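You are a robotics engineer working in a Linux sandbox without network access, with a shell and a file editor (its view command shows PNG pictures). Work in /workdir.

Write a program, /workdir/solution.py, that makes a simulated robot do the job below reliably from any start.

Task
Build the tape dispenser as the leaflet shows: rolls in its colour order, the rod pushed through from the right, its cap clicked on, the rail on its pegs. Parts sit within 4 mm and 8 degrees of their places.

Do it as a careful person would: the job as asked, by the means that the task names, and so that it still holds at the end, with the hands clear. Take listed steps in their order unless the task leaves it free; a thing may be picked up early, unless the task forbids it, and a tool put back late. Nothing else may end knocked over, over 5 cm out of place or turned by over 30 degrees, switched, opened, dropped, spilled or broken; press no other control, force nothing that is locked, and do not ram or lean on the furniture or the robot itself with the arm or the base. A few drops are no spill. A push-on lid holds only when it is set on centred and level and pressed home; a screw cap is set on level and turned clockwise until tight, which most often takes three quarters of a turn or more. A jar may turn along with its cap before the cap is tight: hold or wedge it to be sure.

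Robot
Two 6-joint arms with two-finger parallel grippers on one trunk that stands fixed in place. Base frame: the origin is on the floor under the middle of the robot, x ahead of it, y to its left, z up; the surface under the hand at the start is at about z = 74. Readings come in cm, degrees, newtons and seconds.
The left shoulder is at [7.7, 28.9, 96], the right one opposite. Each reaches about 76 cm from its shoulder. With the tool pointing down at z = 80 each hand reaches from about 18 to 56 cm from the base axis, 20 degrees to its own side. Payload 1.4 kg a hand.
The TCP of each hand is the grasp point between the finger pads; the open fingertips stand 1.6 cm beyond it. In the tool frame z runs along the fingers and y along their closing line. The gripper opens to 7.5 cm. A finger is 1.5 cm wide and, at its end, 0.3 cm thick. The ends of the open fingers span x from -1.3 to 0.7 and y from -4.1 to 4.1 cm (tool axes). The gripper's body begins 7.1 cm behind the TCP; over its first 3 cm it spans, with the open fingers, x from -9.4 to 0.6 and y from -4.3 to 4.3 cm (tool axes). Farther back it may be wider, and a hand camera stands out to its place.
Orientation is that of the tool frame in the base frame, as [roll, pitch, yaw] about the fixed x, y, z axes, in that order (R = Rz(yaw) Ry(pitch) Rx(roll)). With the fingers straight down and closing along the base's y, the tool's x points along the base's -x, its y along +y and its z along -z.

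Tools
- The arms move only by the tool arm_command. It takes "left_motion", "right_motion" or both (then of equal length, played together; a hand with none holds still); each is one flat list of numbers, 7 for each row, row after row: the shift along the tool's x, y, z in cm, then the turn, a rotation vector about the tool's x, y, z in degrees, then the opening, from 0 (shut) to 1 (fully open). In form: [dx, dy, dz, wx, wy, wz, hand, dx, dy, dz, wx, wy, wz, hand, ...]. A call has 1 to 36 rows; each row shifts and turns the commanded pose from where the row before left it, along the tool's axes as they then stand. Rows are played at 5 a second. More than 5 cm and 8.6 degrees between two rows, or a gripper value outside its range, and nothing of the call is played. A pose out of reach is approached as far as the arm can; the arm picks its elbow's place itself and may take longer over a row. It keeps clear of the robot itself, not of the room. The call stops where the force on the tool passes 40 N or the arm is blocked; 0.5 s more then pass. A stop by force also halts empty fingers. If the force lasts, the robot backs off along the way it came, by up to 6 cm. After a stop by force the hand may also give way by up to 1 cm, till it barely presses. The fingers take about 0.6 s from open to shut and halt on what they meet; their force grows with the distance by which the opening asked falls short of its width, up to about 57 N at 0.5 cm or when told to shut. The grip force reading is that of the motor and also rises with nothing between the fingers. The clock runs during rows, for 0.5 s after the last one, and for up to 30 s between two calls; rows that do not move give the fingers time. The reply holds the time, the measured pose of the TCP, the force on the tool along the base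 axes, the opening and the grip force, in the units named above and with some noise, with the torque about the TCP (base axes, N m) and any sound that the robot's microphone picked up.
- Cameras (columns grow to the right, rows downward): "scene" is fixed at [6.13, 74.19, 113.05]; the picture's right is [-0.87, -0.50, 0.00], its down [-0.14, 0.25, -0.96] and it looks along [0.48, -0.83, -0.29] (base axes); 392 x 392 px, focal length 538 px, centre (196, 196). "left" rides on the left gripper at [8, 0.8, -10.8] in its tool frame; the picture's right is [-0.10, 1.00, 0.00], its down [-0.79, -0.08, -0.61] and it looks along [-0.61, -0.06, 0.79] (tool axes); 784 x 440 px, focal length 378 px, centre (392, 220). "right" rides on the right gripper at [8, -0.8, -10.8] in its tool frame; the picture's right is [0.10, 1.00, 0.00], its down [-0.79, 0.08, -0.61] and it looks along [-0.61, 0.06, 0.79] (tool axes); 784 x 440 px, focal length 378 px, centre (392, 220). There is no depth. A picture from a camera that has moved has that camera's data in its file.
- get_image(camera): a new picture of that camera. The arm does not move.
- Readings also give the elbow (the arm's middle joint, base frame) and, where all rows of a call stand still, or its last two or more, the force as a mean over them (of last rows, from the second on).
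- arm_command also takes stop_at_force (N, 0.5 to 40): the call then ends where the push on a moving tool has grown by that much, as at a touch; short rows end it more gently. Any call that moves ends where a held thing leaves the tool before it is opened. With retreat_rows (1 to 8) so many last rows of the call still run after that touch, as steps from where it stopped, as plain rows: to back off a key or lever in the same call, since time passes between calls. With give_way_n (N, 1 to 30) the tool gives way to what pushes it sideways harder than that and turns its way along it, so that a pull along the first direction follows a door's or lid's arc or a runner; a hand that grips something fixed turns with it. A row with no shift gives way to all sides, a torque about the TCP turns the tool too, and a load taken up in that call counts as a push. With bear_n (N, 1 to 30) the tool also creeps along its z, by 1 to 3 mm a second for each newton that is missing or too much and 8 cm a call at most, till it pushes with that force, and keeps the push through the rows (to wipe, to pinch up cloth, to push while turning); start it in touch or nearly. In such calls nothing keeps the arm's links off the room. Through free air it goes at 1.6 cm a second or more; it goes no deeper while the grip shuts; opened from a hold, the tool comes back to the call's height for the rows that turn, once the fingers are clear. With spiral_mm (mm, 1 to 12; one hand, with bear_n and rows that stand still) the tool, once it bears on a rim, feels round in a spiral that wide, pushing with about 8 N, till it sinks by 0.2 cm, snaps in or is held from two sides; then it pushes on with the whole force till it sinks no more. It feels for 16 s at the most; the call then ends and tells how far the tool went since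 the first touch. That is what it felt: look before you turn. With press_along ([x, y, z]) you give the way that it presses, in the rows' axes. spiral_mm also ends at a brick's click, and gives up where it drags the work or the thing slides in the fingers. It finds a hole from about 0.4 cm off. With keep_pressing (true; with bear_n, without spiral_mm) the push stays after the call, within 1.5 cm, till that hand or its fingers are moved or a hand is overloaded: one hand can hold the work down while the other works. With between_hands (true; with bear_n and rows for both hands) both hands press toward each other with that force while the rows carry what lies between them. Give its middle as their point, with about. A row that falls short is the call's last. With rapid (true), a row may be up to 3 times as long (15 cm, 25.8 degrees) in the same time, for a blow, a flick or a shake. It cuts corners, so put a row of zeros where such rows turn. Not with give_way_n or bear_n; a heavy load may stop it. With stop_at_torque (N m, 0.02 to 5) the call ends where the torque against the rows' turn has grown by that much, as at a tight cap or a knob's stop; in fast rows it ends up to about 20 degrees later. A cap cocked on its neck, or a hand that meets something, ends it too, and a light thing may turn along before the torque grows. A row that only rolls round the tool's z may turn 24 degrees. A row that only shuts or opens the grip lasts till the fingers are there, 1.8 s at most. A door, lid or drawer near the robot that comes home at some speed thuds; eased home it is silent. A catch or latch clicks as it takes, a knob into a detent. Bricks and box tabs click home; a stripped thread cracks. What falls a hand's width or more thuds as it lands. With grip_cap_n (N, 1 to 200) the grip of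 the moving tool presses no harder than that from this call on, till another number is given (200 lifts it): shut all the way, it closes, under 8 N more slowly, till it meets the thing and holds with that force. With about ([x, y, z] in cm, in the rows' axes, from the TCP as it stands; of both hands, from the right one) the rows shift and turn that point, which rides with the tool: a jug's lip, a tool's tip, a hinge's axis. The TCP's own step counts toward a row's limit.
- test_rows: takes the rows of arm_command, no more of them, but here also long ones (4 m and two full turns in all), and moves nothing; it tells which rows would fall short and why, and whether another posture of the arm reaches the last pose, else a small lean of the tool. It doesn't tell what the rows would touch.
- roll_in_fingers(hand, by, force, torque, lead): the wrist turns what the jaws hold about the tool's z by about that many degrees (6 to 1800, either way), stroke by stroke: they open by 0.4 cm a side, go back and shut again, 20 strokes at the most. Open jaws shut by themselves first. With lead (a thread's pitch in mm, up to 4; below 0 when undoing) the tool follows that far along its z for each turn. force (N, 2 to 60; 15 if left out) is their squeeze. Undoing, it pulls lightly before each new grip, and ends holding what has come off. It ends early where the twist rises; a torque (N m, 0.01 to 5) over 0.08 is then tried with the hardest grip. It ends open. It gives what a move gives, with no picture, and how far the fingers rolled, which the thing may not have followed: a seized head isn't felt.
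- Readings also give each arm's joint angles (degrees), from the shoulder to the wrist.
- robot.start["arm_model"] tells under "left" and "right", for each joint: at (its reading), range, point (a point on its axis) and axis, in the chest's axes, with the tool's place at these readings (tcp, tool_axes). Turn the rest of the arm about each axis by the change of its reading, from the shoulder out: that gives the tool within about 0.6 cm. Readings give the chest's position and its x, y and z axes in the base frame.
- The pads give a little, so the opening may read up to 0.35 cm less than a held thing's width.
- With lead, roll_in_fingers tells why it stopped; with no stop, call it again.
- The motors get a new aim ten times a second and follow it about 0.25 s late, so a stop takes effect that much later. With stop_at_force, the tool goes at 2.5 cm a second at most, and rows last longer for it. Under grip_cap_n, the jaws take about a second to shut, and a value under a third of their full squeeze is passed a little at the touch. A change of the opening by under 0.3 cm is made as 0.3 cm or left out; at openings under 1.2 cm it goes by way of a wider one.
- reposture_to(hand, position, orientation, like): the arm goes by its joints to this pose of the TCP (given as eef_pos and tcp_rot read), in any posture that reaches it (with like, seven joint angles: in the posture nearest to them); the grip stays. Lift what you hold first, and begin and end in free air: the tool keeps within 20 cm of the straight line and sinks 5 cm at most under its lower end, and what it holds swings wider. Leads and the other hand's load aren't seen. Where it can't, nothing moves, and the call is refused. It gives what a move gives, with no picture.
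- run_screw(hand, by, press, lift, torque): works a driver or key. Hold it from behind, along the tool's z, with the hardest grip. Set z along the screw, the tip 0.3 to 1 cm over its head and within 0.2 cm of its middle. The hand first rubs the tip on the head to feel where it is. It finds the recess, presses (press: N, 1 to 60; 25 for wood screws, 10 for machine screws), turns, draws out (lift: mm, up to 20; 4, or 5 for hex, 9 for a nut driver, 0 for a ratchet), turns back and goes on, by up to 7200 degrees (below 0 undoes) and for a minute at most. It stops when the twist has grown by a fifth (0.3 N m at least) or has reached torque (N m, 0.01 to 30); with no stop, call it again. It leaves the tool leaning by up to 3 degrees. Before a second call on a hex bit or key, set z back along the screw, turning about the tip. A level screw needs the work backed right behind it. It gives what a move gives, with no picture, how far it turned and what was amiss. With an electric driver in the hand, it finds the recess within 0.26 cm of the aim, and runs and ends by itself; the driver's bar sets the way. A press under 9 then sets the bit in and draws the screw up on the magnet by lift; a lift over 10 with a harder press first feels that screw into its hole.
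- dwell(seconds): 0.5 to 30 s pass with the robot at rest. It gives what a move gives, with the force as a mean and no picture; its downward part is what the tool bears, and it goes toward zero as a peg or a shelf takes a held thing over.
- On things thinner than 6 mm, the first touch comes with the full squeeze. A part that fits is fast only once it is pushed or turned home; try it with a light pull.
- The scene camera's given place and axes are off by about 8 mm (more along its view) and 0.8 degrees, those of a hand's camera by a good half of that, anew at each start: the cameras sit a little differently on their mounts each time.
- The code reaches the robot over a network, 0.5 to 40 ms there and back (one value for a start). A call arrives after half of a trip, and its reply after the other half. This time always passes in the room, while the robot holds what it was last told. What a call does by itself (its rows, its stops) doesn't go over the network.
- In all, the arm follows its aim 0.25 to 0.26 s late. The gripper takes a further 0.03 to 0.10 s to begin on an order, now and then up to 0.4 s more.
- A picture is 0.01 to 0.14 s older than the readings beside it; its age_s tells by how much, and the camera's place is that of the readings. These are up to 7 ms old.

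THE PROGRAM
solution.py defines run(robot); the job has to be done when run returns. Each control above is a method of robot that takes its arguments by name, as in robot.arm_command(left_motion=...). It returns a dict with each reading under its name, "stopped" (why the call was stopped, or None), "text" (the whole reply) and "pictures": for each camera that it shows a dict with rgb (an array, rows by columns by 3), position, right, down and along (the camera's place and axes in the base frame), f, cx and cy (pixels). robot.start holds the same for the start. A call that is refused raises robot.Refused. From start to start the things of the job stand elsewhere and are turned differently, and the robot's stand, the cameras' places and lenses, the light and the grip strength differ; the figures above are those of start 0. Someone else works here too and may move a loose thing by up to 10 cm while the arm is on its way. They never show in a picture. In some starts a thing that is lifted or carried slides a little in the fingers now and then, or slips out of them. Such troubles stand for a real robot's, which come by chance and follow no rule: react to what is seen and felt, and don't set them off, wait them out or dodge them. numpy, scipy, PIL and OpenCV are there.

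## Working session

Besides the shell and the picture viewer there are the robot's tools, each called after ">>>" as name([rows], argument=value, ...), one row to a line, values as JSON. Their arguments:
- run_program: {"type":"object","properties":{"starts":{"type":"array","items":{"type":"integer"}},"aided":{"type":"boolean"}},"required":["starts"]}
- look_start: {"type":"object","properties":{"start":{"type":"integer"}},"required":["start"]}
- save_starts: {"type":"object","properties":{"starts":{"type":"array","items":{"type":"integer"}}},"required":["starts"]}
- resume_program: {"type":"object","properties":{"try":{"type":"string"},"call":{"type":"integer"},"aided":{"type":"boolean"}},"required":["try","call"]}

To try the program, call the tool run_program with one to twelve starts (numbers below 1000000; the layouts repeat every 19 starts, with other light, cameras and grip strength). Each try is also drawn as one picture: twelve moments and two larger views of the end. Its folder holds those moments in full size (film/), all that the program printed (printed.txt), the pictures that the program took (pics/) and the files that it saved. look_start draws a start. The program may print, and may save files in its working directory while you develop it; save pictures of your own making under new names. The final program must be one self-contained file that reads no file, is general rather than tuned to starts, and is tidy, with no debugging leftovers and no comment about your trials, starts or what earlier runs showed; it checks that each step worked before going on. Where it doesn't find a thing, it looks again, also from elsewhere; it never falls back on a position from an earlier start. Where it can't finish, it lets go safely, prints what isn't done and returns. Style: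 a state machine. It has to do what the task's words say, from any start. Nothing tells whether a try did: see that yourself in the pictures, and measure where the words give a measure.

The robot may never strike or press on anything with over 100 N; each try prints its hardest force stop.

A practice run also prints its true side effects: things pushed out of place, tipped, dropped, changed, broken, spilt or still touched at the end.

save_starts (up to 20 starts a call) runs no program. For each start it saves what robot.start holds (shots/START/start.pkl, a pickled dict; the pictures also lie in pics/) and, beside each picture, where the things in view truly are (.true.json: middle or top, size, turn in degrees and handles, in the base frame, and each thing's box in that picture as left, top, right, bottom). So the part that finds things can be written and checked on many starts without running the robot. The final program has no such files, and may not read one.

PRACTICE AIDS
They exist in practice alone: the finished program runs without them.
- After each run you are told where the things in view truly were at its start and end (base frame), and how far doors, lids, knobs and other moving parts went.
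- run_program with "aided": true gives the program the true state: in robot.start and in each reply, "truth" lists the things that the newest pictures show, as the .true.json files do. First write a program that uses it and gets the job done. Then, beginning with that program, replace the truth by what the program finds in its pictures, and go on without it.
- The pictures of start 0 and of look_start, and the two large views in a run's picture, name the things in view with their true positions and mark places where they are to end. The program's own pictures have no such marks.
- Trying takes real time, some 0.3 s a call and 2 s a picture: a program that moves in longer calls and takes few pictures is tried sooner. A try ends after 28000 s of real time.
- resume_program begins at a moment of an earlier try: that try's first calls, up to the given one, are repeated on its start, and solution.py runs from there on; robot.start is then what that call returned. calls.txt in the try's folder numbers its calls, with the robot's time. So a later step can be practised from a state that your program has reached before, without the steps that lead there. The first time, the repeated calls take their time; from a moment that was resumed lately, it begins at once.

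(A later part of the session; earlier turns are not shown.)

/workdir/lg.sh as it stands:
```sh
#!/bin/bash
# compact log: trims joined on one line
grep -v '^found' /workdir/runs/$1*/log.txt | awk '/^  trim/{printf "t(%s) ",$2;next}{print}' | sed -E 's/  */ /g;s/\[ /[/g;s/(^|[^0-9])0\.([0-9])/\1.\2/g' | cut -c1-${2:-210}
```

```bash
cd /workdir && cat src/j_job.py
```

```text
# ---------------------------------------------------------------- the job

# Stations of the left hand, mirrored for the right: distance from the robot, place along the board, yaw and pitch.
SURVEY = ((25, 8, -15, 0), (33, 18, -90, 0), (37, 33, -15, -10), (32, 42, -90, -5), (26, 28, 0, -5))
SEARCH = ((22, 14, -40, -20), (36, 8, 0, -10), (36, 24, -30, -10), (24, 36, 20, -15))
ROD_SHOWN = shift(0, -21, 2) @ ROD_SEAT
SITE_YAW = -5   # spares the right wrist while it holds the rod far out


class Job(Hands):
    """One method for each state."""

    def __init__(self, robot):
        super().__init__(robot)
        self.robot, self.start, self.order = robot, robot.start, None
        self.based = self.homed = self.clicked = self.checked = False
        self.drag, self.faults = 0.0, []
        self.head_grasp = Grasp(0, self.right, pinch((0, -10, -0.4), 0, 90, 40, -12), 2.4, 4.0)
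        self.cap_grasp = Grasp(0, self.left, pinch((0, 0.3, -0.4), 0, -90, 45), 2.4, 4.0)

    def get_bearings(self):
        """Ties both hand cameras to the board."""
        for arm in self.arms:
            arm.find_mount(View(self.start["pictures"][arm.hand]))
        self.lookouts = []
        for arm in self.arms:
            for x, y, yaw, pitch in ((26, 26, 0, -5), (27, 34, 0, -5), (27, 18, 10, 0), (32, 38, 0, 0), (30, 42, -20, 0)):
                pose = shift(x, y * arm.side, 99) @ tool_axes(yaw * arm.side, pitch)
                arm.swing(arm.kin.inverse(pose), opening=0 if arm.mount is not None else OPEN)
                view = self.look(arm)
                if view.fixed:
                    self.lookouts.append(view)
                    break
            else:
                raise Trouble("the %s camera does not find the board" % arm.hand)
        return "survey"

    def roaming(self):
        """The arms that hold nothing that is built in, or too long to be swung about."""
        return [arm for arm in self.arms if not arm.load or arm.load.seat is None and arm.load is not self.rod]

    def survey(self):
        """Looks over the whole board with the free hands and finds every part."""
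        views, self.lookouts = self.lookouts, []
        for arm in self.roaming():
            self.park(arm)
        for stations, least, margin in ((SURVEY, 0.6, 0), (SEARCH, 0.5, 10)):
            for arm in self.roaming():
                for x, y, yaw, pitch in stations:
                    point = shift(self.spot(x, 0)[0, 3], y * arm.side, 24 if arm.load else 20)
                    with contextlib.suppress(Trouble):
                        self.travel(arm, self.nearest(arm, point @ tool_axes(yaw * arm.side, pitch)), None if arm.load else 0)
                        views += [view for view in [self.look(arm)] if view.fixed]
                self.park(arm)
            self.check_parts(views)
            self.search(views, least, margin)
            if not self.lost():
                break
        else:
            raise Trouble("the %s is not to be seen" % self.lost()[0].name)
        self.racks = self.racks or [(Solid(part.rack), flat(*part.pose[:2, 3], yaw_of(part.pose)))
                                    for part in self.parts if part.rack is not None]

    def read_leaflet(self):
        """Reads the colour order from the leaflet behind the board."""
        for arm, y, distance in ((self.right, -14, 30), (self.right, -20, 26), (self.left, -6, 30), (self.left, 10, 34)):
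            self.watch(arm, (24, y, 6), 0, 35, distance, shift())
            self.order = leaflet_order(self.look(arm))
            self.park(arm)
            if self.order:
                return
        raise Trouble("the leaflet cannot be read")

    def check_parts(self, views):
        """Forgets every loose part that is not where it was, or where it was last meant to sit."""
        for part in self.parts:
            loose = part.seat is None or part is self.cap and not self.clicked
            if loose and all(arm.load is not part for arm in self.arms):
                try:
                    if part.seat is None and part.place is not None and self.base.pose is not None:
                        self.check_seat(part, part.place, views)
                    elif part.pose is not None:
                        self.relocate(part, views)
                except Trouble:
                    part.pose = part.seat = part.place = None
                    self.set_base(self.base.pose)

    def site_cost(self, pose):
        """How ill a place suits the work on the base."""
        x, y, _ = apply(inverse(self.left.cal.robot), pose[:3, 3])
        block = BASE.at(pose)[:1]
        room = clearance(block, self.bodies([self.base, self.rail]), 2.5)
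        blocked = clearance(block, RAIL.at(self.rail.pose)) < 2.5
        awkward = ((x - 32) / 4) ** 2 + ((y - 2.5) / 2.5) ** 2 + ((yaw_of(pose) - SITE_YAW) / 3) ** 2
        return awkward + (2.5 - room) ** 3 + 1.5 * blocked

    def place_base(self):
        """Brings the base square before the robot with its pegs in front; tells whether it is there."""
        sites = [self.spot(x, y, SITE_YAW) for x in range(28, 40) for y in range(0, 9)]
        costs = [self.site_cost(site) for site in sites]
        site = sites[np.argmin(costs)]
        good = self.site_cost(self.base.pose) < min(costs) + 1.2
        block = BASE.at(self.base.pose if good else site)[:1]
        note("site", site[:3, 3], min(costs), self.site_cost(self.base.pose))  #dev
        if clearance(block, RAIL.at(self.rail.pose)) < (1.8 if good else 2.5):
            spots = self.free_spots(self.rail, range(22, 46, 2), range(-30, 40, 4), (0, 180), 3.5)
            goals = [(np.dot(apart(pose, self.rail.pose), (0.03, 0.003)) + 0.1 * max(pose[0, 3] - site[0, 3], 0), pose)
                     for pose in spots if clearance(block, RAIL.at(pose), 4) >= 3.5]
            self.convey(self.rail, self.handles(self.rail), sorted(goals, key=first)[:30], 30)
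        elif not good:
            self.convey(self.base, self.handles(self.base), [(0, site)], 200)
        else:
            self.based = True

    def set_divider(self):
        """Stands the nearest divider in the rightmost free slot."""
        slot = min(y for y in SLOTS if not any(d.seat is not None and abs(d.seat[1, 3] - y) < 1 for d in self.dividers))
        part = min((d for d in self.dividers if d.seat is None), key=lambda d: d.pose[1, 3])
        seat = shift(AXIS_X, slot, AXIS_Z)
        over = shift(z=3.1) @ seat
        grasps = [Grasp(abs(pitch - 20) / 30, self.left, pinch((0, 0, 0.5), 0, -90, pitch), 5.6, 7.0) for pitch in (5, 20)]
        grasps += [Grasp(9, self.left, pinch((0, 0.2, 1), 0, -90, 52), 5.6, 7.2)]   # for one that lies flat
        grasp = self.choose(part, grasps, [self.base.pose @ seat])
        arm = grasp.arm
        self.take(part, grasp, 30, 2.5)
        self.travel(arm, arm.joints(self.base.pose @ shift(z=0.5) @ over @ grasp.tool))
        for _ in range(3):
            self.poise(arm, lambda: self.base.pose @ over, box((-2.8, 2.8), (0,), (-3.7, 0)), (0.1, 0.08, 0.3))
            if self.guide(arm, [shift(z=-0.15) @ seat], 2.5)[2] < 0.7:
                break
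            self.guide(arm, [over], 3)
        else:
            raise Trouble("the divider does not go into its slot")
        self.let_go(arm, 5)
        self.check_seat(part, seat, [self.look(arm)])

    def set_roll(self):
        """Opens the gap between two loose dividers with a corner of the next roll, and lowers it into its cradle."""
        part, y = next((roll, y) for colour, y in zip(self.order[::-1], CRADLES[::-1]) for roll in self.rolls
                       if roll.name.startswith(colour) and roll.seat is None)

        def cornered(aside, height, tilt):
            return shift(AXIS_X, y + aside, TOP + height) @ spin(X, tilt) @ shift(0, 1.25, 2.2)

        over, low = cornered(-0.45, 0.7, 20), cornered(-1.25, -3.3, 0)
        grasps = [Grasp(abs(pitch - 8) / 30, self.right, pinch((0, 0, 1.35), 0, 0, pitch), 2.5, 4.2)
                  for pitch in (-5, 8, 20, 35)]
        grasp = self.choose(part, grasps, [self.base.pose @ over, self.base.pose @ low])
        arm = grasp.arm
        self.take(part, grasp, 15, 2.5)
        self.travel(arm, arm.joints(self.base.pose @ shift(z=0.7) @ over @ grasp.tool))
        for push in (2.1, 2.4, 2.7):
            self.poise(arm, lambda: self.base.pose @ over, [(0, -1.25, -2.2)], (0.25, 0.15, 0.25))
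            opening = [cornered(-0.45, -0.55, 20), cornered(0.2 - push, -0.55, 20),
                       cornered(-push, -0.55, 0), cornered(-push, -1.3, 0)]
            if self.guide(arm, opening, 2.5)[2] < 0.6 and self.guide(arm, [cornered(-1.25, -2, 0), low], 2.5)[2] < 0.6:
                break
            arm.line(shift(z=TOP + 3.5 - (arm.pose @ arm.hold)[2, 3]) @ arm.pose)
        else:
            raise Trouble("the %s does not go between its dividers" % part.name)
        self.let_go(arm, 3)
        self.check_seat(part, shift(AXIS_X, y, ROLL_Z), [self.look(arm)])

    def row(self):
        """The built-in dividers from right to left."""
        return sorted(self.dividers, key=lambda part: part.place[1, 3])

    def take_rod(self):
        """The left hand holds the rod while the right changes from a grasp that reaches it to one that threads it."""
        if self.left.load is not self.rod:
            grasps = [Grasp((20 - pitch + roll) / 40, self.right, pinch((0, -9.8, -0.5), 0, 90, pitch, roll), 2.4, 4.0)
                      for pitch in (0, 10, 20) for roll in (0, 10)]
            grasp = self.choose(self.rod, grasps, [self.base.pose @ ROD_SHOWN])
            self.take(self.rod, grasp, 200, 3)
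            self.travel(self.right, self.right.joints(self.base.pose @ ROD_SHOWN @ grasp.tool))
            self.sight_load(self.right, [self.look(self.right)])
            self.rod.spread = CARRIED
            self.seize(self.rod, Grasp(0, self.left, pinch((0, 7.5, -0.9), 0, -90, 25), 1.0, 3.5), 200)
        if self.right.load:
            self.let_go(self.right, 3)
        self.seize(self.rod, self.head_grasp, 200)
        self.let_go(self.left, 3)

    def aim_rod(self):
        """Lines the rod up with the holes and feels its tip into the first."""
        arm, divider, before = self.right, self.row()[0], shift(y=-20.6) @ ROD_SEAT
        self.travel(arm, arm.joints(self.base.pose @ shift(0, -1, 0.5) @ before @ inverse(arm.hold)))
        for height in (0, 0.18, -0.18):
            self.watch(self.left, (AXIS_X, -10, AXIS_Z), -10, 20, 22)
            self.poise(arm, lambda: self.base.pose @ shift(divider.seat[0, 3] - AXIS_X, 0, height) @ before,
                       [(0, 10.7, 0), (0, -9.7, 0)], [(0.12, 0.4, 0.12), (0.3, 0.4, 0.3)], 1.5 * Y, self.left)
            tru(self, "poised")  #dev
            if self.drive_rod(-18.5, divider, 4, height=height).short < 0.45:
                break
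            self.guide(arm, [before], 3)
            self.let_go(self.left, 2.8)
        else:
            raise Trouble("the rod misses the first hole")
        self.rod.seat, self.rod.place, self.rod.spread = inverse(self.base.pose) @ self.rod.pose, ROD_SEAT, THREADED

    def steady(self, part):
        """Pinches a built-in divider by its top, which stands it upright."""
        arm = self.left
        grasp = Grasp(0, arm, pinch((0, 0, 2.5), 0, 0, 10), 0.5, 3.0)
        if arm.load is not part:
            if arm.load:
                self.let_go(arm, 2.8)
            self.travel(arm, arm.joints(self.base.pose @ shift(z=2.8) @ part.place @ grasp.tool), grasp.opening)
            self.track_base([self.look(arm)])
            upright = self.base.pose @ part.place
            lean = (apply(part.pose, 4.5 * Z) - apply(upright, 4.5 * Z))[:2]
            self.close_on(part, grasp, upright @ grasp.tool, shift(*lean, 2.8), 200)
            tru(self, "steady")  #dev

    def bear(self, arm, seat, sign=1):
        """A push, or pull, along the rod by the hand that holds its head or its cap."""
        middle = apply(arm.hold, (0, -9.7 if arm.load is self.rod else 0, 0))
        return Push(arm, self.base.pose @ seat @ inverse(arm.hold), middle, -sign * arm.side * self.base.pose[:3, 1])

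    def sight_hands(self):
        """Looks where the base and the held parts have got to."""
        self.track_base([self.look(arm, free=not arm.load) for arm in self.arms])
        for arm in self.arms:
            if arm.load:
                self.check_grip(arm)
        tru(self, "relaxed")  #dev
        note("rod at", difference(self.base.pose @ ROD_SEAT, self.rod.pose) * [1, 1, 1, 57, 57, 57])  #dev

    def drive_rod(self, depth, divider, most, known=0.0, height=-0.05):
        """Moves the rod to so far beyond its seat while the left hand bears down on a divider, and so on the base."""
        self.steady(divider)
        sign = np.sign(depth - self.rod_depth())
        down = self.base.pose[:3, :3] @ unit(np.array([0, -0.3 * sign, -1]))
        weight = Weight(self.left, self.left.pose, self.left.hold[:3, 3], down)
        press = Press(self.bear(self.right, shift(z=height) @ ROD_SEAT, sign), weight, 4)
        press.close(sign * depth, 1.5, most, known)
        self.sight_hands()
        return press

    def rod_depth(self):
        return (inverse(self.base.pose @ ROD_SEAT) @ self.rod.pose)[1, 3]

    def holes_passed(self):
        return int((SLOTS < ROD_SEAT[1, 3] + self.rod_depth() + 9.8).sum())

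    def push_rod(self):
        """Pushes the rod through one more hole. It sits tight, and would lever a loose divider out of its slot."""
        self.hold_end(self.rod)
        passed, row = self.holes_passed(), self.row()
        depth, most = SLOTS[-1 - passed] + 1.7 - 10.7 - ROD_SEAT[1, 3], self.drag + 6 if passed else 26
        for divider in (row[max(passed - 1, 0)], row[passed]):
            press = self.drive_rod(depth, divider, most, self.drag)
            if self.holes_passed() > passed:
                self.drag = self.drag if passed else press.force
                return
            if passed:
                self.drive_rod(depth - 2.8, divider, most)
        raise Trouble("the rod does not go through a hole")

    def home_rod(self):
        """Pushes the rod a little too far, since drawing it back rights the divider that it has dragged over."""
        self.hold_end(self.rod)
        for extra in (2, 5):
            self.drive_rod(0.55, self.row()[4], self.drag + extra, self.drag)
            if self.rod_depth() > -0.15:
                break
        else:
            raise Trouble("the rod does not go home")
        for _ in range(2):
            if self.rod_depth() > 0.12:
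                self.right.line(shift(*-(0.1 + self.rod_depth()) * self.base.pose[:3, 1]) @ self.right.pose, free=False)
                self.sight_hands()
        self.let_go(self.right, 3)
        self.let_go(self.left, 3)
        self.homed = True

    def headroom(self, arm, seat):
        """How far short of its seat the load must stop for the fingers to stay off the outer dividers."""
        outer = [body for y in SLOTS[[0, -1]] for body in DIVIDER.at(shift(AXIS_X, y, AXIS_Z))]
        return next(short for short in np.arange(0, 8, 0.1) if short > 7.8 or clearance(
            finger_solids(shift(y=arm.side * short) @ seat @ inverse(arm.hold), arm.width), outer, 0.1) >= 0.1)

    def hold_end(self, part):
        """Takes the built-in rod by its head, or its cap, with the hand leaning away from the dividers."""
        grasp = self.head_grasp if part is self.rod else self.cap_grasp
        arm = grasp.arm
        if arm.load is part and self.headroom(arm, part.place) < 0.45:
            return
        if arm.load:
            self.let_go(arm, 3)
        self.seize(part, grasp, 200 if part is self.rod else 50)

    def rod_end(self):
        """The pose of the cap when it is home on the rod, as the rod lies in the last hole."""
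        x, _, z = self.row()[-1].seat[:3, 3]
        return shift(x, CAP_SEAT[1, 3] + self.rod_depth(), z)

    def set_cap(self):
        """Slides the cap onto the rod's tip."""
        grasps = [Grasp(abs(36 - pitch) / 20, self.left, pinch((0, 0.35, pitch / 100 - 0.5), 0, -90, pitch), 2.4, 4.0)
                  for pitch in (32, 36)]
        grasp = self.choose(self.cap, grasps, [self.base.pose @ CAP_SEAT])
        arm, before = grasp.arm, shift(y=2.4)
        self.hold_end(self.rod)
        self.take(self.cap, grasp, 50, 3)
        self.travel(arm, arm.joints(self.base.pose @ shift(0, 2.5, 0.5) @ before @ self.rod_end() @ grasp.tool))
        for aside in (shift(x, 0, z) for x, z in ((0, 0.1), (0, 0.35), (0, -0.2), (0.3, 0.1), (-0.3, 0.1))):
            self.poise(arm, lambda: self.base.pose @ before @ aside @ self.rod_end(), [(0, -1.1, 0)],
                       (0.08, 0.3, 0.08), -1.5 * Y)
            tru(self, "poised")  #dev
            depth = -max(self.headroom(arm, CAP_SEAT) - 0.5 - self.rod_depth(), 0.2)
            if self.press_cap(aside @ self.rod_end(), depth, 10).short < 0.7:
                break
            self.guide(arm, [before @ self.rod_end()], 3)
        else:
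            raise Trouble("the cap does not slide onto the rod")
        self.cap.seat, self.cap.place, self.cap.spread = inverse(self.base.pose) @ self.cap.pose, CAP_SEAT, CAPPED

    def press_cap(self, seat, depth, most):
        press = Press(self.bear(self.left, seat), self.bear(self.right, shift(y=self.rod_depth()) @ ROD_SEAT))
        press.close(depth, 1.4, most)
        self.clicked = press.snapped
        self.sight_hands()
        return press

    def click_cap(self):
        """Presses cap and head toward each other till the cap is heard to click."""
        self.hold_end(self.rod)
        self.hold_end(self.cap)
        self.press_cap(self.rod_end(), 1.5, 32)
        if not self.clicked:
            raise Trouble("the cap does not click")

    def set_rail(self):
        """Lowers the rail onto its pegs, watched from the side by the other hand."""
        grasps = [Grasp(pitch / 30, arm, pinch((0, -y * arm.side, 0.55), 0, -90 * arm.side, pitch), 1.4, 3.0)
                  for arm in self.arms for pitch, y in ((5, 0.5), (15, 1.25))]
        grasp = self.choose(self.rail, grasps, [self.base.pose @ RAIL_SEAT])
        arm, watcher, over = grasp.arm, self.other(grasp.arm), shift(z=1.9) @ RAIL_SEAT
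        self.take(self.rail, grasp, 40, 2.5)
        self.travel(arm, arm.joints(self.base.pose @ shift(-1.5, 0, 1) @ over @ grasp.tool))
        self.watch(watcher, (PEG_X, PEG_Y * watcher.side, 4), -55 * watcher.side, 35, 25)
        holes = box((0,), (-PEG_Y, PEG_Y), (-1.3,))
        self.poise(arm, lambda: self.base.pose @ over, holes, (0.08, 0.08, 0.25), watcher=watcher)
        tru(self, "poised")  #dev
        self.guide(arm, [shift(z=0.2) @ RAIL_SEAT], 2)
        tru(self, "down")  #dev
        push = Push(arm, self.base.pose @ RAIL_SEAT @ inverse(arm.hold), arm.hold[:3, 3], -Z)
        for most in (4, 10, 18):
            Press(push).close(0.5, 2, most)
            if push.depth > -0.35:
                break
        else:
            self.guide(arm, [over], 3)
            raise Trouble("the rail does not go onto its pegs")
        self.let_go(arm, 4, 2.0)
        self.check_seat(self.rail, RAIL_SEAT, [self.look(arm), self.look(watcher)])
        self.checked = False

    def misplaced(self, arm):
        """Measures from above all that is built in, and tells which parts are not seen to sit in their places."""
        self.watch(arm, (-0.3, 0, AXIS_Z), 0, 5, 25)
        views, parts = [self.look(arm)], set()
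        self.track_base(views)
        tru(self, "inspect")  #dev
        for part in self.parts:
            if part.seat is not None:
                fit = self.fit_seat(part, views)
                far, angle = apart(self.base.pose @ part.place, fit.pose)
                note("final", part.name, difference(self.base.pose @ part.place, fit.pose) * [1, 1, 1, 57, 57, 57], fit.support, fit.count)  #dev
                if fit.support > 0.5 and part in self.rolls:
                    self.book(part, fit.pose)
                if fit.support < 0.5 or far > 0.4 or angle > 8:
                    parts.add(part)
        return parts

    def askew(self, divider):
        """Whether a divider leans, or has let a roll stray toward it."""
        gap = min(abs(roll.seat[1, 3] - divider.place[1, 3]) for roll in self.rolls)
        return apart(divider.seat, divider.place)[1] > 2.5 or gap < PITCH / 2 - 0.3

    def inspect(self):
        """Stands leaning dividers upright, which centres the rolls too; what one camera doubts, the other looks at."""
        for arm in self.arms:
            if arm.load:
                self.let_go(arm, 4)
        self.park(self.right)
        untouched, doubtful = self.row(), self.misplaced(self.left)
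        while any(map(self.askew, untouched)):
            divider = next(filter(self.askew, untouched))
            untouched.remove(divider)
            self.steady(divider)
            self.let_go(self.left, 2.8)
            doubtful = self.misplaced(self.left)
        self.park(self.left)
        if doubtful:
            doubtful &= self.misplaced(self.right)
            self.park(self.right)
        self.faults = ["the %s is not seen to sit in its place" % part.name for part in self.parts if part in doubtful]
        self.checked = True

    def lift_clear(self, arm):
        if self.height(arm, arm.q) < 10:
            arm.line(shift(z=10.5 - self.height(arm, arm.q)) @ arm.pose)

    def recover(self):
        """Frees the hands of what is lost or built in, but for a rod that needs support, and lifts them clear."""
        for arm in self.arms:
            if arm.load and not self.holds(arm):
                if arm.load.seat is None and self.other(arm).load is not arm.load:
                    arm.load.pose = None
                arm.load = None
                arm.grip(arm.grasp.opening)
        for arm in self.arms:
            if arm.load and arm.load.seat is not None and (arm.load is not self.rod or self.homed):
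                self.let_go(arm, 4)
        if self.left.load and self.left.load is self.right.load:
            self.let_go(self.left, 4)
        for arm in self.roaming():
            self.lift_clear(arm)
        return "survey"

    def give_up(self):
        """Sets down what the hands still carry, and lifts them clear."""
        for arm in self.arms:
            try:
                if arm.load and arm.load.seat is None:
                    self.put_down(arm)
            except (Trouble, self.robot.Refused) as trouble:
                print("put_down: %s" % trouble)
            try:
                if arm.load:
                    self.let_go(arm, 4)
                self.lift_clear(arm)
            except (Trouble, self.robot.Refused) as trouble:
                print("lift_clear: %s" % trouble)

    def next_state(self):
        if not self.order:
            return "read_leaflet"
        if not self.based:
            return "place_base"
        for state, parts in (("set_divider", self.dividers), ("set_roll", self.rolls)):
            if any(part.seat is None for part in parts):
                return state
        if self.rod.seat is None:
            ready = self.right.load is self.rod and self.right.grasp is self.head_grasp and not self.left.load
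            return "aim_rod" if ready else "take_rod"
        if not self.homed:
            return "push_rod" if self.holes_passed() < 5 else "home_rod"
        if self.cap.seat is None:
            return "set_cap"
        if not self.clicked:
            return "click_cap"
        if not self.checked:
            return "inspect"
        return "set_rail" if self.rail.seat is None else None

    def undone(self):
        steps = ["the %s is not built in" % part.name for part in self.parts[1:] if part.seat is None]
        steps += ["the rod is not home"] * (not self.homed) + ["the cap is not clicked on"] * (not self.clicked)
        return list(dict.fromkeys(steps + self.faults))

    def run(self, state="get_bearings"):
        """Goes from state to state till all is done, or till one stage has taken too many tries."""
        tries = collections.Counter()
        while state:
            checkpoint(self, state)  #dev
            stage = sum(part.seat is not None for part in self.parts)
            tries[stage] += 1
            if tries[stage] > 25 or tries[stage, "troubles"] > 4:
                self.give_up()
                break
            try:
                state = getattr(self, state)() or self.next_state()
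            except (Trouble, self.robot.Refused) as trouble:
                note("TROUBLE", state, trouble)  #dev
                print("%s: %s" % (state, trouble))
                tries[stage, "troubles"] += 1
                state = "recover" if state != "get_bearings" else state
        print("Not done: %s." % "; ".join(self.undone()) if self.undone() else "The dispenser is built.")


def run(robot):
    Job(robot).run()
```

```bash
cd /workdir && ./lg.sh 064_start82 170 | sed -n 70,130p; ls runs/064_start82 runs/064_start82/film; cat runs/064_start82/printed.txt | head
```

```text
left_wrist_force: [-.2, -1.1, .8]
left_ft_torque: [.02, .0, .02]
left_gripper_width: .0
left_grip_force: 40.5
left_j
lifted .00 [-.06 .24 -.06 .37 -.14 .3 ] [-1.7, 1.0, 2.3]
TROUBLE place_base the base is not in the fingers
== recover call 75 t 210.00
== survey call 77 t 213.10
look 25 left True [-.02 -.02 .06] 221.60
look 26 left True [-.01 .04 .09] 226.20
look 27 left True [-.03 -.02 -.04] 231.00
look 28 left True [.02 .01 -.05] 235.70
look 29 left True [.04 .01 -.04] 241.20
look 30 right True [-.06 -.01 -.19] 249.20
look 31 right True [-.08 -.07 0. ] 253.90
look 32 right True [.03 .04 .11] 258.50
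look 33 right True [-.03 .02 .05] 263.10
look 34 right True [.05 -0. -.02] 268.60
relocate pink roll [-0. .01 .02 0. 0. .28] .96 314
relocate yellow roll [-0. -.01 .01 0. 0. -.02] .93 216
relocate green roll [0. -0. 0. 0. 0. .02] .98 497
relocate blue roll [-0. -0. -0. 0. 0. .01] .91 232
relocate purple roll [0. 0. -0. 0. 0. -.05] .94 458
relocate rod [-.01 0. .01 0. -0. -.02] .95 781
relocate cap [0. .01 .01 0. 0. .12] .95 556
relocate divider [-0. -0. 0. .02 -0. .03] .86 486
relocate divider [-0. 0. 0. -.03 0. .05] .92 759
relocate divider [0. -.01 -0. -.05 0. -.09] .91 516
relocate divider [0. 0. 0. 0. 0. .02] .95 622
relocate divider [-.01 -0. 0. -0. -0. .13] .93 494
relocate divider [-0. -0. 0. -.04 -0. .04] .93 508
relocate rail [0. -0. 0. 0. 0. -0.] .94 601
== place_base call 100 t 271.60
site [5.06 -6.39 0. ] 1.60 63.45
convey base left .00 .00 4.94 [5.06 -6.39 0. ] -5.00 3.20
look 35 left True [.02 .01 .04] 280.90
relocate base [-.04 -.06 0. 0. 0. -.03] .99 211
at grasp [-.03 .01 -.05 .09 .12 -.31]
gripped 4.54 52.20 [-.01 -.01 -.08 .16 .08 -.32]
lifted 4.54 [-.31 -.07 -.05 -.36 .86 -.05] [-.2, -1.0, -9.7]
down [.09 -.11 .11 -.17 -.06 .1 ]
look 36 left True [.03 -.01 -.02] 297.20
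relocate base [.17 -.28 0. 0. 0. .25] .99 218
== place_base call 113 t 297.20
site [5.08 -6.41 0. ] 1.60 1.76
== set_divider call 113 t 297.20
chose divider left .00 .00
look 37 left True [-.01 -0. .04] 302.60
relocate divider [.01 -.03 -.02 -.19 0. .58] 1.00 105
at grasp [.07 .05 .02 .08 .25 .37]
gripped 5.54 30.30 [.04 .07 -.09 .09 .24 .67]
lifted 5.54 [.1 .06 .12 -.01 -.1 .6 ] [-.7, 1.2, -2.1]
look 38 left True [.03 -.02 .07] 317.40
hold [0. -.08 .17 -.2 -.63 -.61] .95 150
track [.02 .02 .26] .99 106 
poise [.22 -.06 .75 .14 -.11 .74 .22 -.1 .86 .14 -.15 .86]
t(1.28) t(2.56) t(1.62) t(3.89) look 39 left True [.19 .1 .06] 327.10
hold [0. -.02 -.01 .06 .25 -.29] .98 150
track [-0. -.01 .02] 1.00 92 
poise [-.15 .28 -.14 -.11 .26 -.14 -.15 .24 -.21 -.11 .22 -.21]
runs/064_start82:
calls.txt
ck.pkl
film
film.png
keep.pkl
log.txt
pics
printed.txt
solution.py
trace.pkl

runs/064_start82/film:
00_0s.png
01_42s.png
02_104s.png
03_154s.png
04_199s.png
05_281s.png
06_354s.png
07_499s.png
08_618s.png
09_849s.png
10_992s.png
11_1130s.png
place_base: the base is not in the fingers
place_base: the base is not in the fingers
The dispenser is built.
```

```bash
cd /workdir && cat src/i_hands.py
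```

```text
# ---------------------------------------------------------------- handling parts

Grasp = collections.namedtuple("Grasp", "cost arm tool width opening")


def pinch(point, bite, yaw, pitch, roll=0.0):
    """The tool's pose with the middle of its pads, so far behind the fingertips, at a point."""
    return shift(*point) @ spin(Y, -roll) @ tool_axes(yaw, pitch) @ shift(0.48 * bite, 0, bite - 1.6)


def first(option):
    return option[0]


class Hands(Scene):
    """Taking, carrying and setting down."""

    def effort(self, grasp, pose):
        """How awkward it is to hold a part at this pose, and a little over it."""
        tool = pose @ grasp.tool
        postures = [grasp.arm.joints(shift(z=z) @ tool) for z in (0, 4) if tool[2, 2] < -0.5]
        return sum(map(grasp.arm.strain, postures)) if postures and all(q is not None for q in postures) else np.inf

    def fits_round(self, grasp, pose):
        """Whether the open hand has room round a part that lies at this pose."""
        q = grasp.arm.joints(pose @ grasp.tool)
        return self.room(grasp.arm, q, grasp.opening, alone=True, enough=0.5) > 0.03

    def approaches(self, grasp, poses):
        """Those of the poses at which a hand can take a part like that, with their cost, the easiest first."""
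        options = [(self.effort(grasp, pose) + 4 * (1 - pose[2, 2]), pose) for pose in poses]
        return (option for option in sorted(options, key=first) if option[0] < np.inf and self.fits_round(grasp, option[1]))

    def choose(self, part, grasps, goals):
        """The easiest grasp that serves where the part lies and at all the goals; failing one, it is laid down anew."""
        for arm in self.arms:
            if arm.load is part:
                return arm.grasp
        grasps = [grasp._replace(cost=grasp.cost + sum(self.effort(grasp, goal) for goal in goals)) for grasp in grasps]
        grasps = [grasp for grasp in grasps if grasp.cost < np.inf]
        for _ in range(3 if grasps else 0):
            options = [(cost + grasp.cost, pose, grasp)
                       for grasp in grasps for cost, pose in self.approaches(grasp, part.alike())]
            if options:
                cost, pose, grasp = min(options, key=first)
                part.pose = pose
                note("chose", part.name, grasp.arm.hand, cost, grasp.cost)  #dev
                return grasp
            spots = itertools.islice(self.handy_spots(part, grasps), 200 if part.round else 30)
            self.convey(part, self.handles(part), list(spots), 15)
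        raise Trouble("no hand can take the %s as it lies" % part.name)

    def handy_spots(self, part, grasps):
        """Free spots, with their cost and the best first, at and round which one of the grasps can take the part."""
        spots = self.spots(part, range(27, 50, 2), range(-27, 40, 3), range(0, 360, 15))
        costs = [min(self.effort(grasp, spot) for grasp in grasps) + 0.02 * apart(spot, part.pose)[0] for spot in spots]
        for cost, spot in sorted(zip(costs, spots), key=first):
            about = [shift(*way) @ spot for way in box((-0.5, 0.5), (-0.5, 0.5), (0,))]
            if cost < np.inf and self.is_free(part, spot, 1.5) and all(
                    any(any(self.approaches(grasp, [pose])) for grasp in grasps) for pose in about):
                yield cost, spot

    def handles(self, part):
        """All the grasps by which a loose part can be moved about or tipped over."""
        def either_way(cost, point, yaw, pitches, width, opening):
            return [Grasp(cost + abs(pitch) / 60, arm, pinch(point, 0, yaw + turned, pitch), width, opening)
                    for arm in self.arms for turned in (0, 180) for pitch in pitches]

        if part is self.base:
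            across = [grasp for y in CRADLES[1:4]
                      for grasp in either_way(abs(y) / 3, (AXIS_X, y, DECK + 0.45), 90, (0, 20, 35), 4.94, 6.6)]
            return across + either_way(1.5, (-0.4, 0, DECK + 0.45), 0, (0, 20, 35), 2.5, 3.0)
        if part is self.rail:
            return either_way(0, (0, 0, 0), 90, (-10, 10, 30), 1.4, 3.2)
        if part is self.rod:
            return either_way(0, (0, -3, -0.6), 90, (0, 20), 1.0, 3.0)
        if part is self.cap:
            return either_way(0, (0, 0, -0.4), 90, (10,), 2.4, 4.0) + either_way(0, (0, 0, 0), 90, (-40, 50, 90), 2.4, 4.0)
        if part in self.rolls:
            return (either_way(0, (0, 0, 1.35), 0, (0, 20, 40), 2.5, 4.2)
                    + either_way(0, (0, 0, 0), 90, (-40, 50, 90), 4.4, 6.2))
        return [grasp._replace(tool=spin(X, -90) @ grasp.tool) for pitch in (0, -15, 15)
                for grasp in either_way(0, (0, 0, abs(pitch) / 100 - 0.13), 90, (pitch,), 5.6, 7.2)]

    def relocate(self, part, views):
        """Corrects the pose of a part that is about where it was thought to be."""
        if part.seat is not None:
            self.track_base(views)
        fit = self.fit(part, part.pose, part.spread, views)
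        note("relocate", part.name, difference(part.pose, fit.pose) * [1, 1, 1, 57, 57, 57], fit.support, fit.count)  #dev
        if fit.support < 0.5 and fit.count < 25:   # hidden, or all but
            return
        if fit.support < 0.5:
            raise Trouble("the %s is not where it was" % part.name)
        if part is self.base:
            self.set_base(fit.pose)
        self.book(part, fit.pose)

    def track_base(self, views):
        """Follows the base and the lean of its dividers, as far as these pictures show them."""
        def fit_all(spread):
            base = self.fit(self.base, self.base.pose, spread, views)
            return [base] + [self.fit_seat(part, views, base.pose if base.sure else None) for part in dividers]

        def evidence(fits):
            return sum(fit.count * (fit.support - 0.5) for fit in fits)

        dividers = [part for part in self.dividers if part.seat is not None]
        fits = fit_all(STILL)
        if fits[0].support < 0.75:
            moved = fit_all(self.base.spread)
            if moved[0].sure and evidence(moved) > evidence(fits) + 10:
                fits = moved
        note("track", difference(self.base.pose, fits[0].pose)[[0, 1, 5]] * [1, 1, 57], fits[0].support, fits[0].count)  #dev
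        LOG[-1] += " " + " ".join("%.1f/%.2f" % (np.degrees(rotvec(f.pose[:3, :3])[0]), f.support) for f in fits[1:])  #dev
        if evidence(fits) < 0:
            raise Trouble("the base is not where it was")
        if fits[0].sure:
            self.set_base(fits[0].pose)
        for part, fit in zip(dividers, fits[1:]):
            if fit.sure:
                self.book(part, fit.pose)

    def seize(self, part, grasp, force):
        """Closes a hand on a part, from above and after a last look at it."""
        arm = grasp.arm
        rise = shift(z=max(highest(part.shape.at(part.pose)), 1.5) + 1.5 - lowest(finger_solids(part.pose @ grasp.tool, 0)))
        for _ in range(3):
            self.travel(arm, arm.joints(rise @ part.pose @ grasp.tool), grasp.opening)
            self.relocate(part, [self.look(arm)])
            if apart(arm.pose, rise @ part.pose @ grasp.tool)[0] < 2:
                break
        return self.close_on(part, grasp, part.pose @ grasp.tool, rise, force)

    def close_on(self, part, grasp, tool, rise, force):
        arm = grasp.arm
        arm.arrive(rise @ tool)
        arm.line(tool, free=False)
        note("at grasp", difference(tool, arm.pose) * [1, 1, 1, 57, 57, 57])  #dev
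        if arm.pose[2, 3] - tool[2, 3] > 0.45 or apart(tool, arm.pose)[0] > (0.5 if part.seat is None else 0.8):
            arm.line(rise @ tool)
            raise Trouble("the fingers did not get round the %s" % part.name)
        miss = difference(np.eye(4), inverse(tool) @ arm.pose) * [1, 0, 1, 0, 1, 0]
        arm.grip(0, force)
        arm.load, arm.hold, arm.grasp = part, inverse(grasp.tool @ nudge(np.eye(4), miss)), grasp
        note("gripped", arm.width, arm.reply[arm.hand + '_grip_force'], difference(tool, arm.pose) * [1, 1, 1, 57, 57, 57])  #dev
        self.check_grip(arm)
        arm.lag.doubt(0.5)
        return tool

    def take(self, part, grasp, force, lift):
        arm = grasp.arm
        if arm.load is part:
            return
        if not self.other(arm).load:
            self.park(self.other(arm))
        tool = self.seize(part, grasp, force)
        arm.origin = part.pose
        arm.reach(shift(z=lift) @ tool, 0.5)
        note("lifted", arm.width, difference(shift(z=lift) @ tool, arm.pose) * [1, 1, 1, 57, 57, 57], arm.reply[arm.hand + "_wrist_force"])  #dev
        self.check_grip(arm)

    def holds(self, arm):
        return -0.55 < arm.width - arm.grasp.width < 0.35

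    def check_grip(self, arm):
        self.book(arm.load, arm.pose @ arm.hold)
        if not self.holds(arm):
            raise Trouble("the %s is not in the fingers" % arm.load.name)

    def let_go(self, arm, rise, opening=None):
        """Opens the fingers a little and draws the hand up."""
        self.book(arm.load, arm.pose @ arm.hold)
        arm.play([arm.q + arm.lag.at(0)])
        arm.grip(opening or arm.grasp.opening)
        arm.lag.doubt(0.5)
        arm.load = None
        arm.line(shift(z=rise) @ arm.pose)

    def sight_load(self, arm, views):
        """Corrects how the load sits in the fingers."""
        axes = arm.hold[:3, :3].T ** 2
        spread = np.r_[axes @ (0.35, 0.12, 0.35), axes @ (2, 5, 2)]
        fit = self.fit(arm.load, arm.pose @ arm.hold, spread, views, inverse(arm.hold)[:3, 3])
        note("hold", difference(arm.pose @ arm.hold, fit.pose) * [1, 1, 1, 57, 57, 57], fit.support, fit.count)  #dev
        if fit.support < 0.5:
            raise Trouble("the %s does not show in the fingers" % arm.load.name)
        arm.hold, arm.load.pose = inverse(arm.pose) @ fit.pose, fit.pose

    def poise(self, arm, goal, points, tolerance, way=-1.5 * Z, watcher=None):
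        """Brings the load by eye to a pose, asked for anew after each look, until these points of it are right.

        Later corrections go only half the way, so that the hand does not chase the scatter of its looks.
        """
        def miss(aim):
            return np.abs((apply(inverse(aim) @ arm.pose @ arm.hold, points) - points) / tolerance).max()

        for attempt in range(6):
            self.check_grip(arm)
            views = [self.look(arm)] + ([self.look(watcher)] if watcher else [])
            self.sight_load(arm, views)
            self.track_base(views)
            note("poise", (apply(inverse(goal()) @ arm.pose @ arm.hold, points) - points).ravel())  #dev
            if attempt and miss(goal()) < 1.1 + 0.07 * attempt ** 2:
                return
            aim = nudge(goal(), difference(goal(), arm.load.pose) * (0.5 if attempt > 1 else 0))
            for _ in range(4):
                arm.arrive(aim @ inverse(arm.hold), way)
                note("  trim", miss(aim), 0)  #dev
                if miss(aim) < 0.9:
                    break
        raise Trouble("the %s cannot be held steady over its place" % arm.load.name)

    def guide(self, arm, seats, speed):
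        """Leads the load through poses on the base, and tells by how much it misses the last."""
        poses = [arm.pose] + [self.base.pose @ seat @ inverse(arm.hold) for seat in seats]
        arm.follow(arm.through(poses[:1] + [T for a, b in zip(poses, poses[1:]) for T in between(a, b, speed)]), free=False)
        miss = difference(self.base.pose @ seats[-1], arm.pose @ arm.hold)
        note("guided", miss * [1, 1, 1, 57, 57, 57])  #dev
        return miss[:3]

    def fit_seat(self, part, views, base=None):
        spread, pivot = (LEAN, HINGE) if part in self.dividers else (CRADLED if part in self.rolls else SEATED, (0, 0, 0))
        return self.fit(part, (self.base.pose if base is None else base) @ part.place, spread, views, pivot)

    def check_seat(self, part, place, views):
        """Looks whether a part sits in its place on the base, and books it as built in."""
        part.place = place
        self.track_base(views)
        fit = self.fit_seat(part, views)
        far, angle = apart(self.base.pose @ place, fit.pose)
        note("seated", part.name, difference(self.base.pose @ place, fit.pose) * [1, 1, 1, 57, 57, 57], fit.support, fit.count)  #dev
        if fit.support < 0.5 or far > (0.6 if part in self.rolls else 0.45) or angle > 8:
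            raise Trouble("the %s does not sit in its place" % part.name)
        part.pose, part.seat = fit.pose, inverse(self.base.pose) @ fit.pose

    def carriage(self, part, grasp, start, goal):
        """The lowest clear way of a part to a goal on the mat, as a list of its poses."""
        arm, way, up = grasp.arm, goal[:3, 3] - start[:3, 3], start[:3, :3] @ goal[2, :3]
        tilt = unit(cross(up, Z)) * np.arccos(min(up[2], 1))
        short = wrap(yaw_of(goal @ inverse(frame(turn(tilt)) @ start)))
        for height, angle in itertools.product((2.2, 3.2, 4.8, 6.4, 9.2), (short, short - np.copysign(360, short))):
            steps = eased(int(max(np.linalg.norm(way) / 1.2, (abs(angle) + np.degrees(np.linalg.norm(tilt))) / 4)) + 3)
            poses = [frame(turn(np.radians(s * angle) * Z) @ turn(s * tilt) @ start[:3, :3],
                           start[:3, 3] + s * way + height * Z) for s in (0, *steps)]
            path = [arm.joints(pose @ grasp.tool) for pose in poses]
            if all(q is not None for q in path) and np.abs(np.diff(path, axis=0)).max() < 15 and all(
                    self.room(arm, q, grasp.width, (part, inverse(grasp.tool)), True, 1.4) > 1.3 for q in path[::2]):
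                return poses
        return None

    def spots(self, part, xs, ys, yaws, rest=None):
        """Poses in which a part lies on the mat; what can roll stays away from the rim."""
        rest = frame((part.laid[0] if rest is None else rest)[:3, :3])
        rest[2, 3] = -lowest(part.shape.at(rest))
        poses = [self.spot(x, y, yaw) @ rest for x, y, yaw in itertools.product(xs, ys, yaws)]
        bounds = BOARD + 0.5 - 4 * part.round
        return [pose for pose in poses if (np.abs(apply(pose, part.shape.points)[:, :2]) < bounds).all()]

    def is_free(self, part, pose, gap):
        return clearance(part.shape.at(pose)[:2], self.bodies([part]) + [(LEAFLET, self.leaflet)], gap) >= gap

    def free_spots(self, part, xs, ys, yaws, gap, rest=None):
        return [pose for pose in self.spots(part, xs, ys, yaws, rest) if self.is_free(part, pose, gap)]

    def put_down(self, arm):
        """Puts the load back where it was taken from, or else on a free spot."""
        part, grasp = arm.load, arm.grasp._replace(tool=inverse(arm.hold))
        spots = self.free_spots(part, range(26, 46, 4), range(-32, 33, 8), (yaw_of(part.pose),), 2)
        for pose in [arm.origin] * (arm.origin is not None) + spots:
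            if self.effort(grasp, pose) < np.inf and (pose is arm.origin or self.fits_round(grasp, shift(z=0.2) @ pose)):
                with contextlib.suppress(Trouble):
                    self.travel(arm, arm.joints(shift(z=4) @ pose @ grasp.tool))
                    arm.arrive(shift(z=2) @ pose @ grasp.tool)
                    arm.line(pose @ grasp.tool, free=False)
                    return
        arm.line(shift(z=-self.height(arm, arm.q)) @ arm.pose, free=False, stop_at_force=20)

    def convey(self, part, grasps, goals, force):
        """Carries a part to the cheapest (cost, pose) goal, or to a stop from where another grasp gets there."""
        def stops():
            onward, lie = np.min([costs for costs, _ in ends], axis=0), min(itertools.chain(*starts), key=first)[1]
            xs = range(31 if part.round else 28, 46, 3)
            for pose in self.free_spots(part, xs, range(-30, 32, 4), range(0, 360, 30), 1.2, lie):
                there, cramped = efforts(pose), part.round and 6 - clearance(part.shape.at(pose), self.bodies([part]), 6)
                yield there + (there + onward).min() + 0.03 * apart(pose, goals[0][1])[0] + cramped, pose

        def efforts(pose):
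            return np.array([grasp.cost / 2 + self.effort(grasp, pose) for grasp in grasps])

        starts = [list(self.approaches(grasp, part.alike())) for grasp in grasps]
        ends = [(cost + efforts(pose), pose) for cost, pose in goals]
        for targets in (ends, stops()) if goals and any(starts) else ():
            options = [(before + cost + grasp.cost / 2 + part.round * apart(start, goal)[1] / 30, grasp, start, goal)
                       for costs, goal in targets for cost, grasp, ways in zip(costs, grasps, starts) if cost < np.inf
                       for before, start in ways]
            roomy = (option for option in sorted(options, key=first)[:800] if self.fits_round(option[1], option[3]))
            for cost, grasp, start, goal in itertools.islice(roomy, 25):
                poses = self.carriage(part, grasp, start, goal)
                if poses:
                    note("convey", part.name, grasp.arm.hand, cost, grasp.cost, grasp.width, goal[:3, 3], yaw_of(goal), poses[0][2, 3])  #dev
                    part.pose = start
                    return self.carry(part, grasp, poses, goal, force)
        raise Trouble("there is no way to carry the %s" % part.name)

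    def carry(self, part, grasp, poses, goal, force):
        arm, unloaded = grasp.arm, grasp.arm.lag.at(0)
        self.take(part, grasp, force, poses[0][2, 3] - part.pose[2, 3])
        arm.follow(arm.through([pose @ grasp.tool for pose in poses]))
        self.check_grip(arm)
        arm.reach(poses[-1] @ grasp.tool, 0.4)
        arm.line(goal @ grasp.tool, free=False)
        arm.lag.bias = unloaded
        note("down", difference(goal @ grasp.tool, arm.pose) * [1, 1, 1, 57, 57, 57])  #dev
        self.let_go(arm, 4)
        _, _, part.spread = min(part.rests[::-1], key=lambda rest: np.linalg.norm(np.abs(rest[0][2]) - np.abs(goal[2])))
        part.pose = goal
        self.relocate(part, [self.look(arm)])
```

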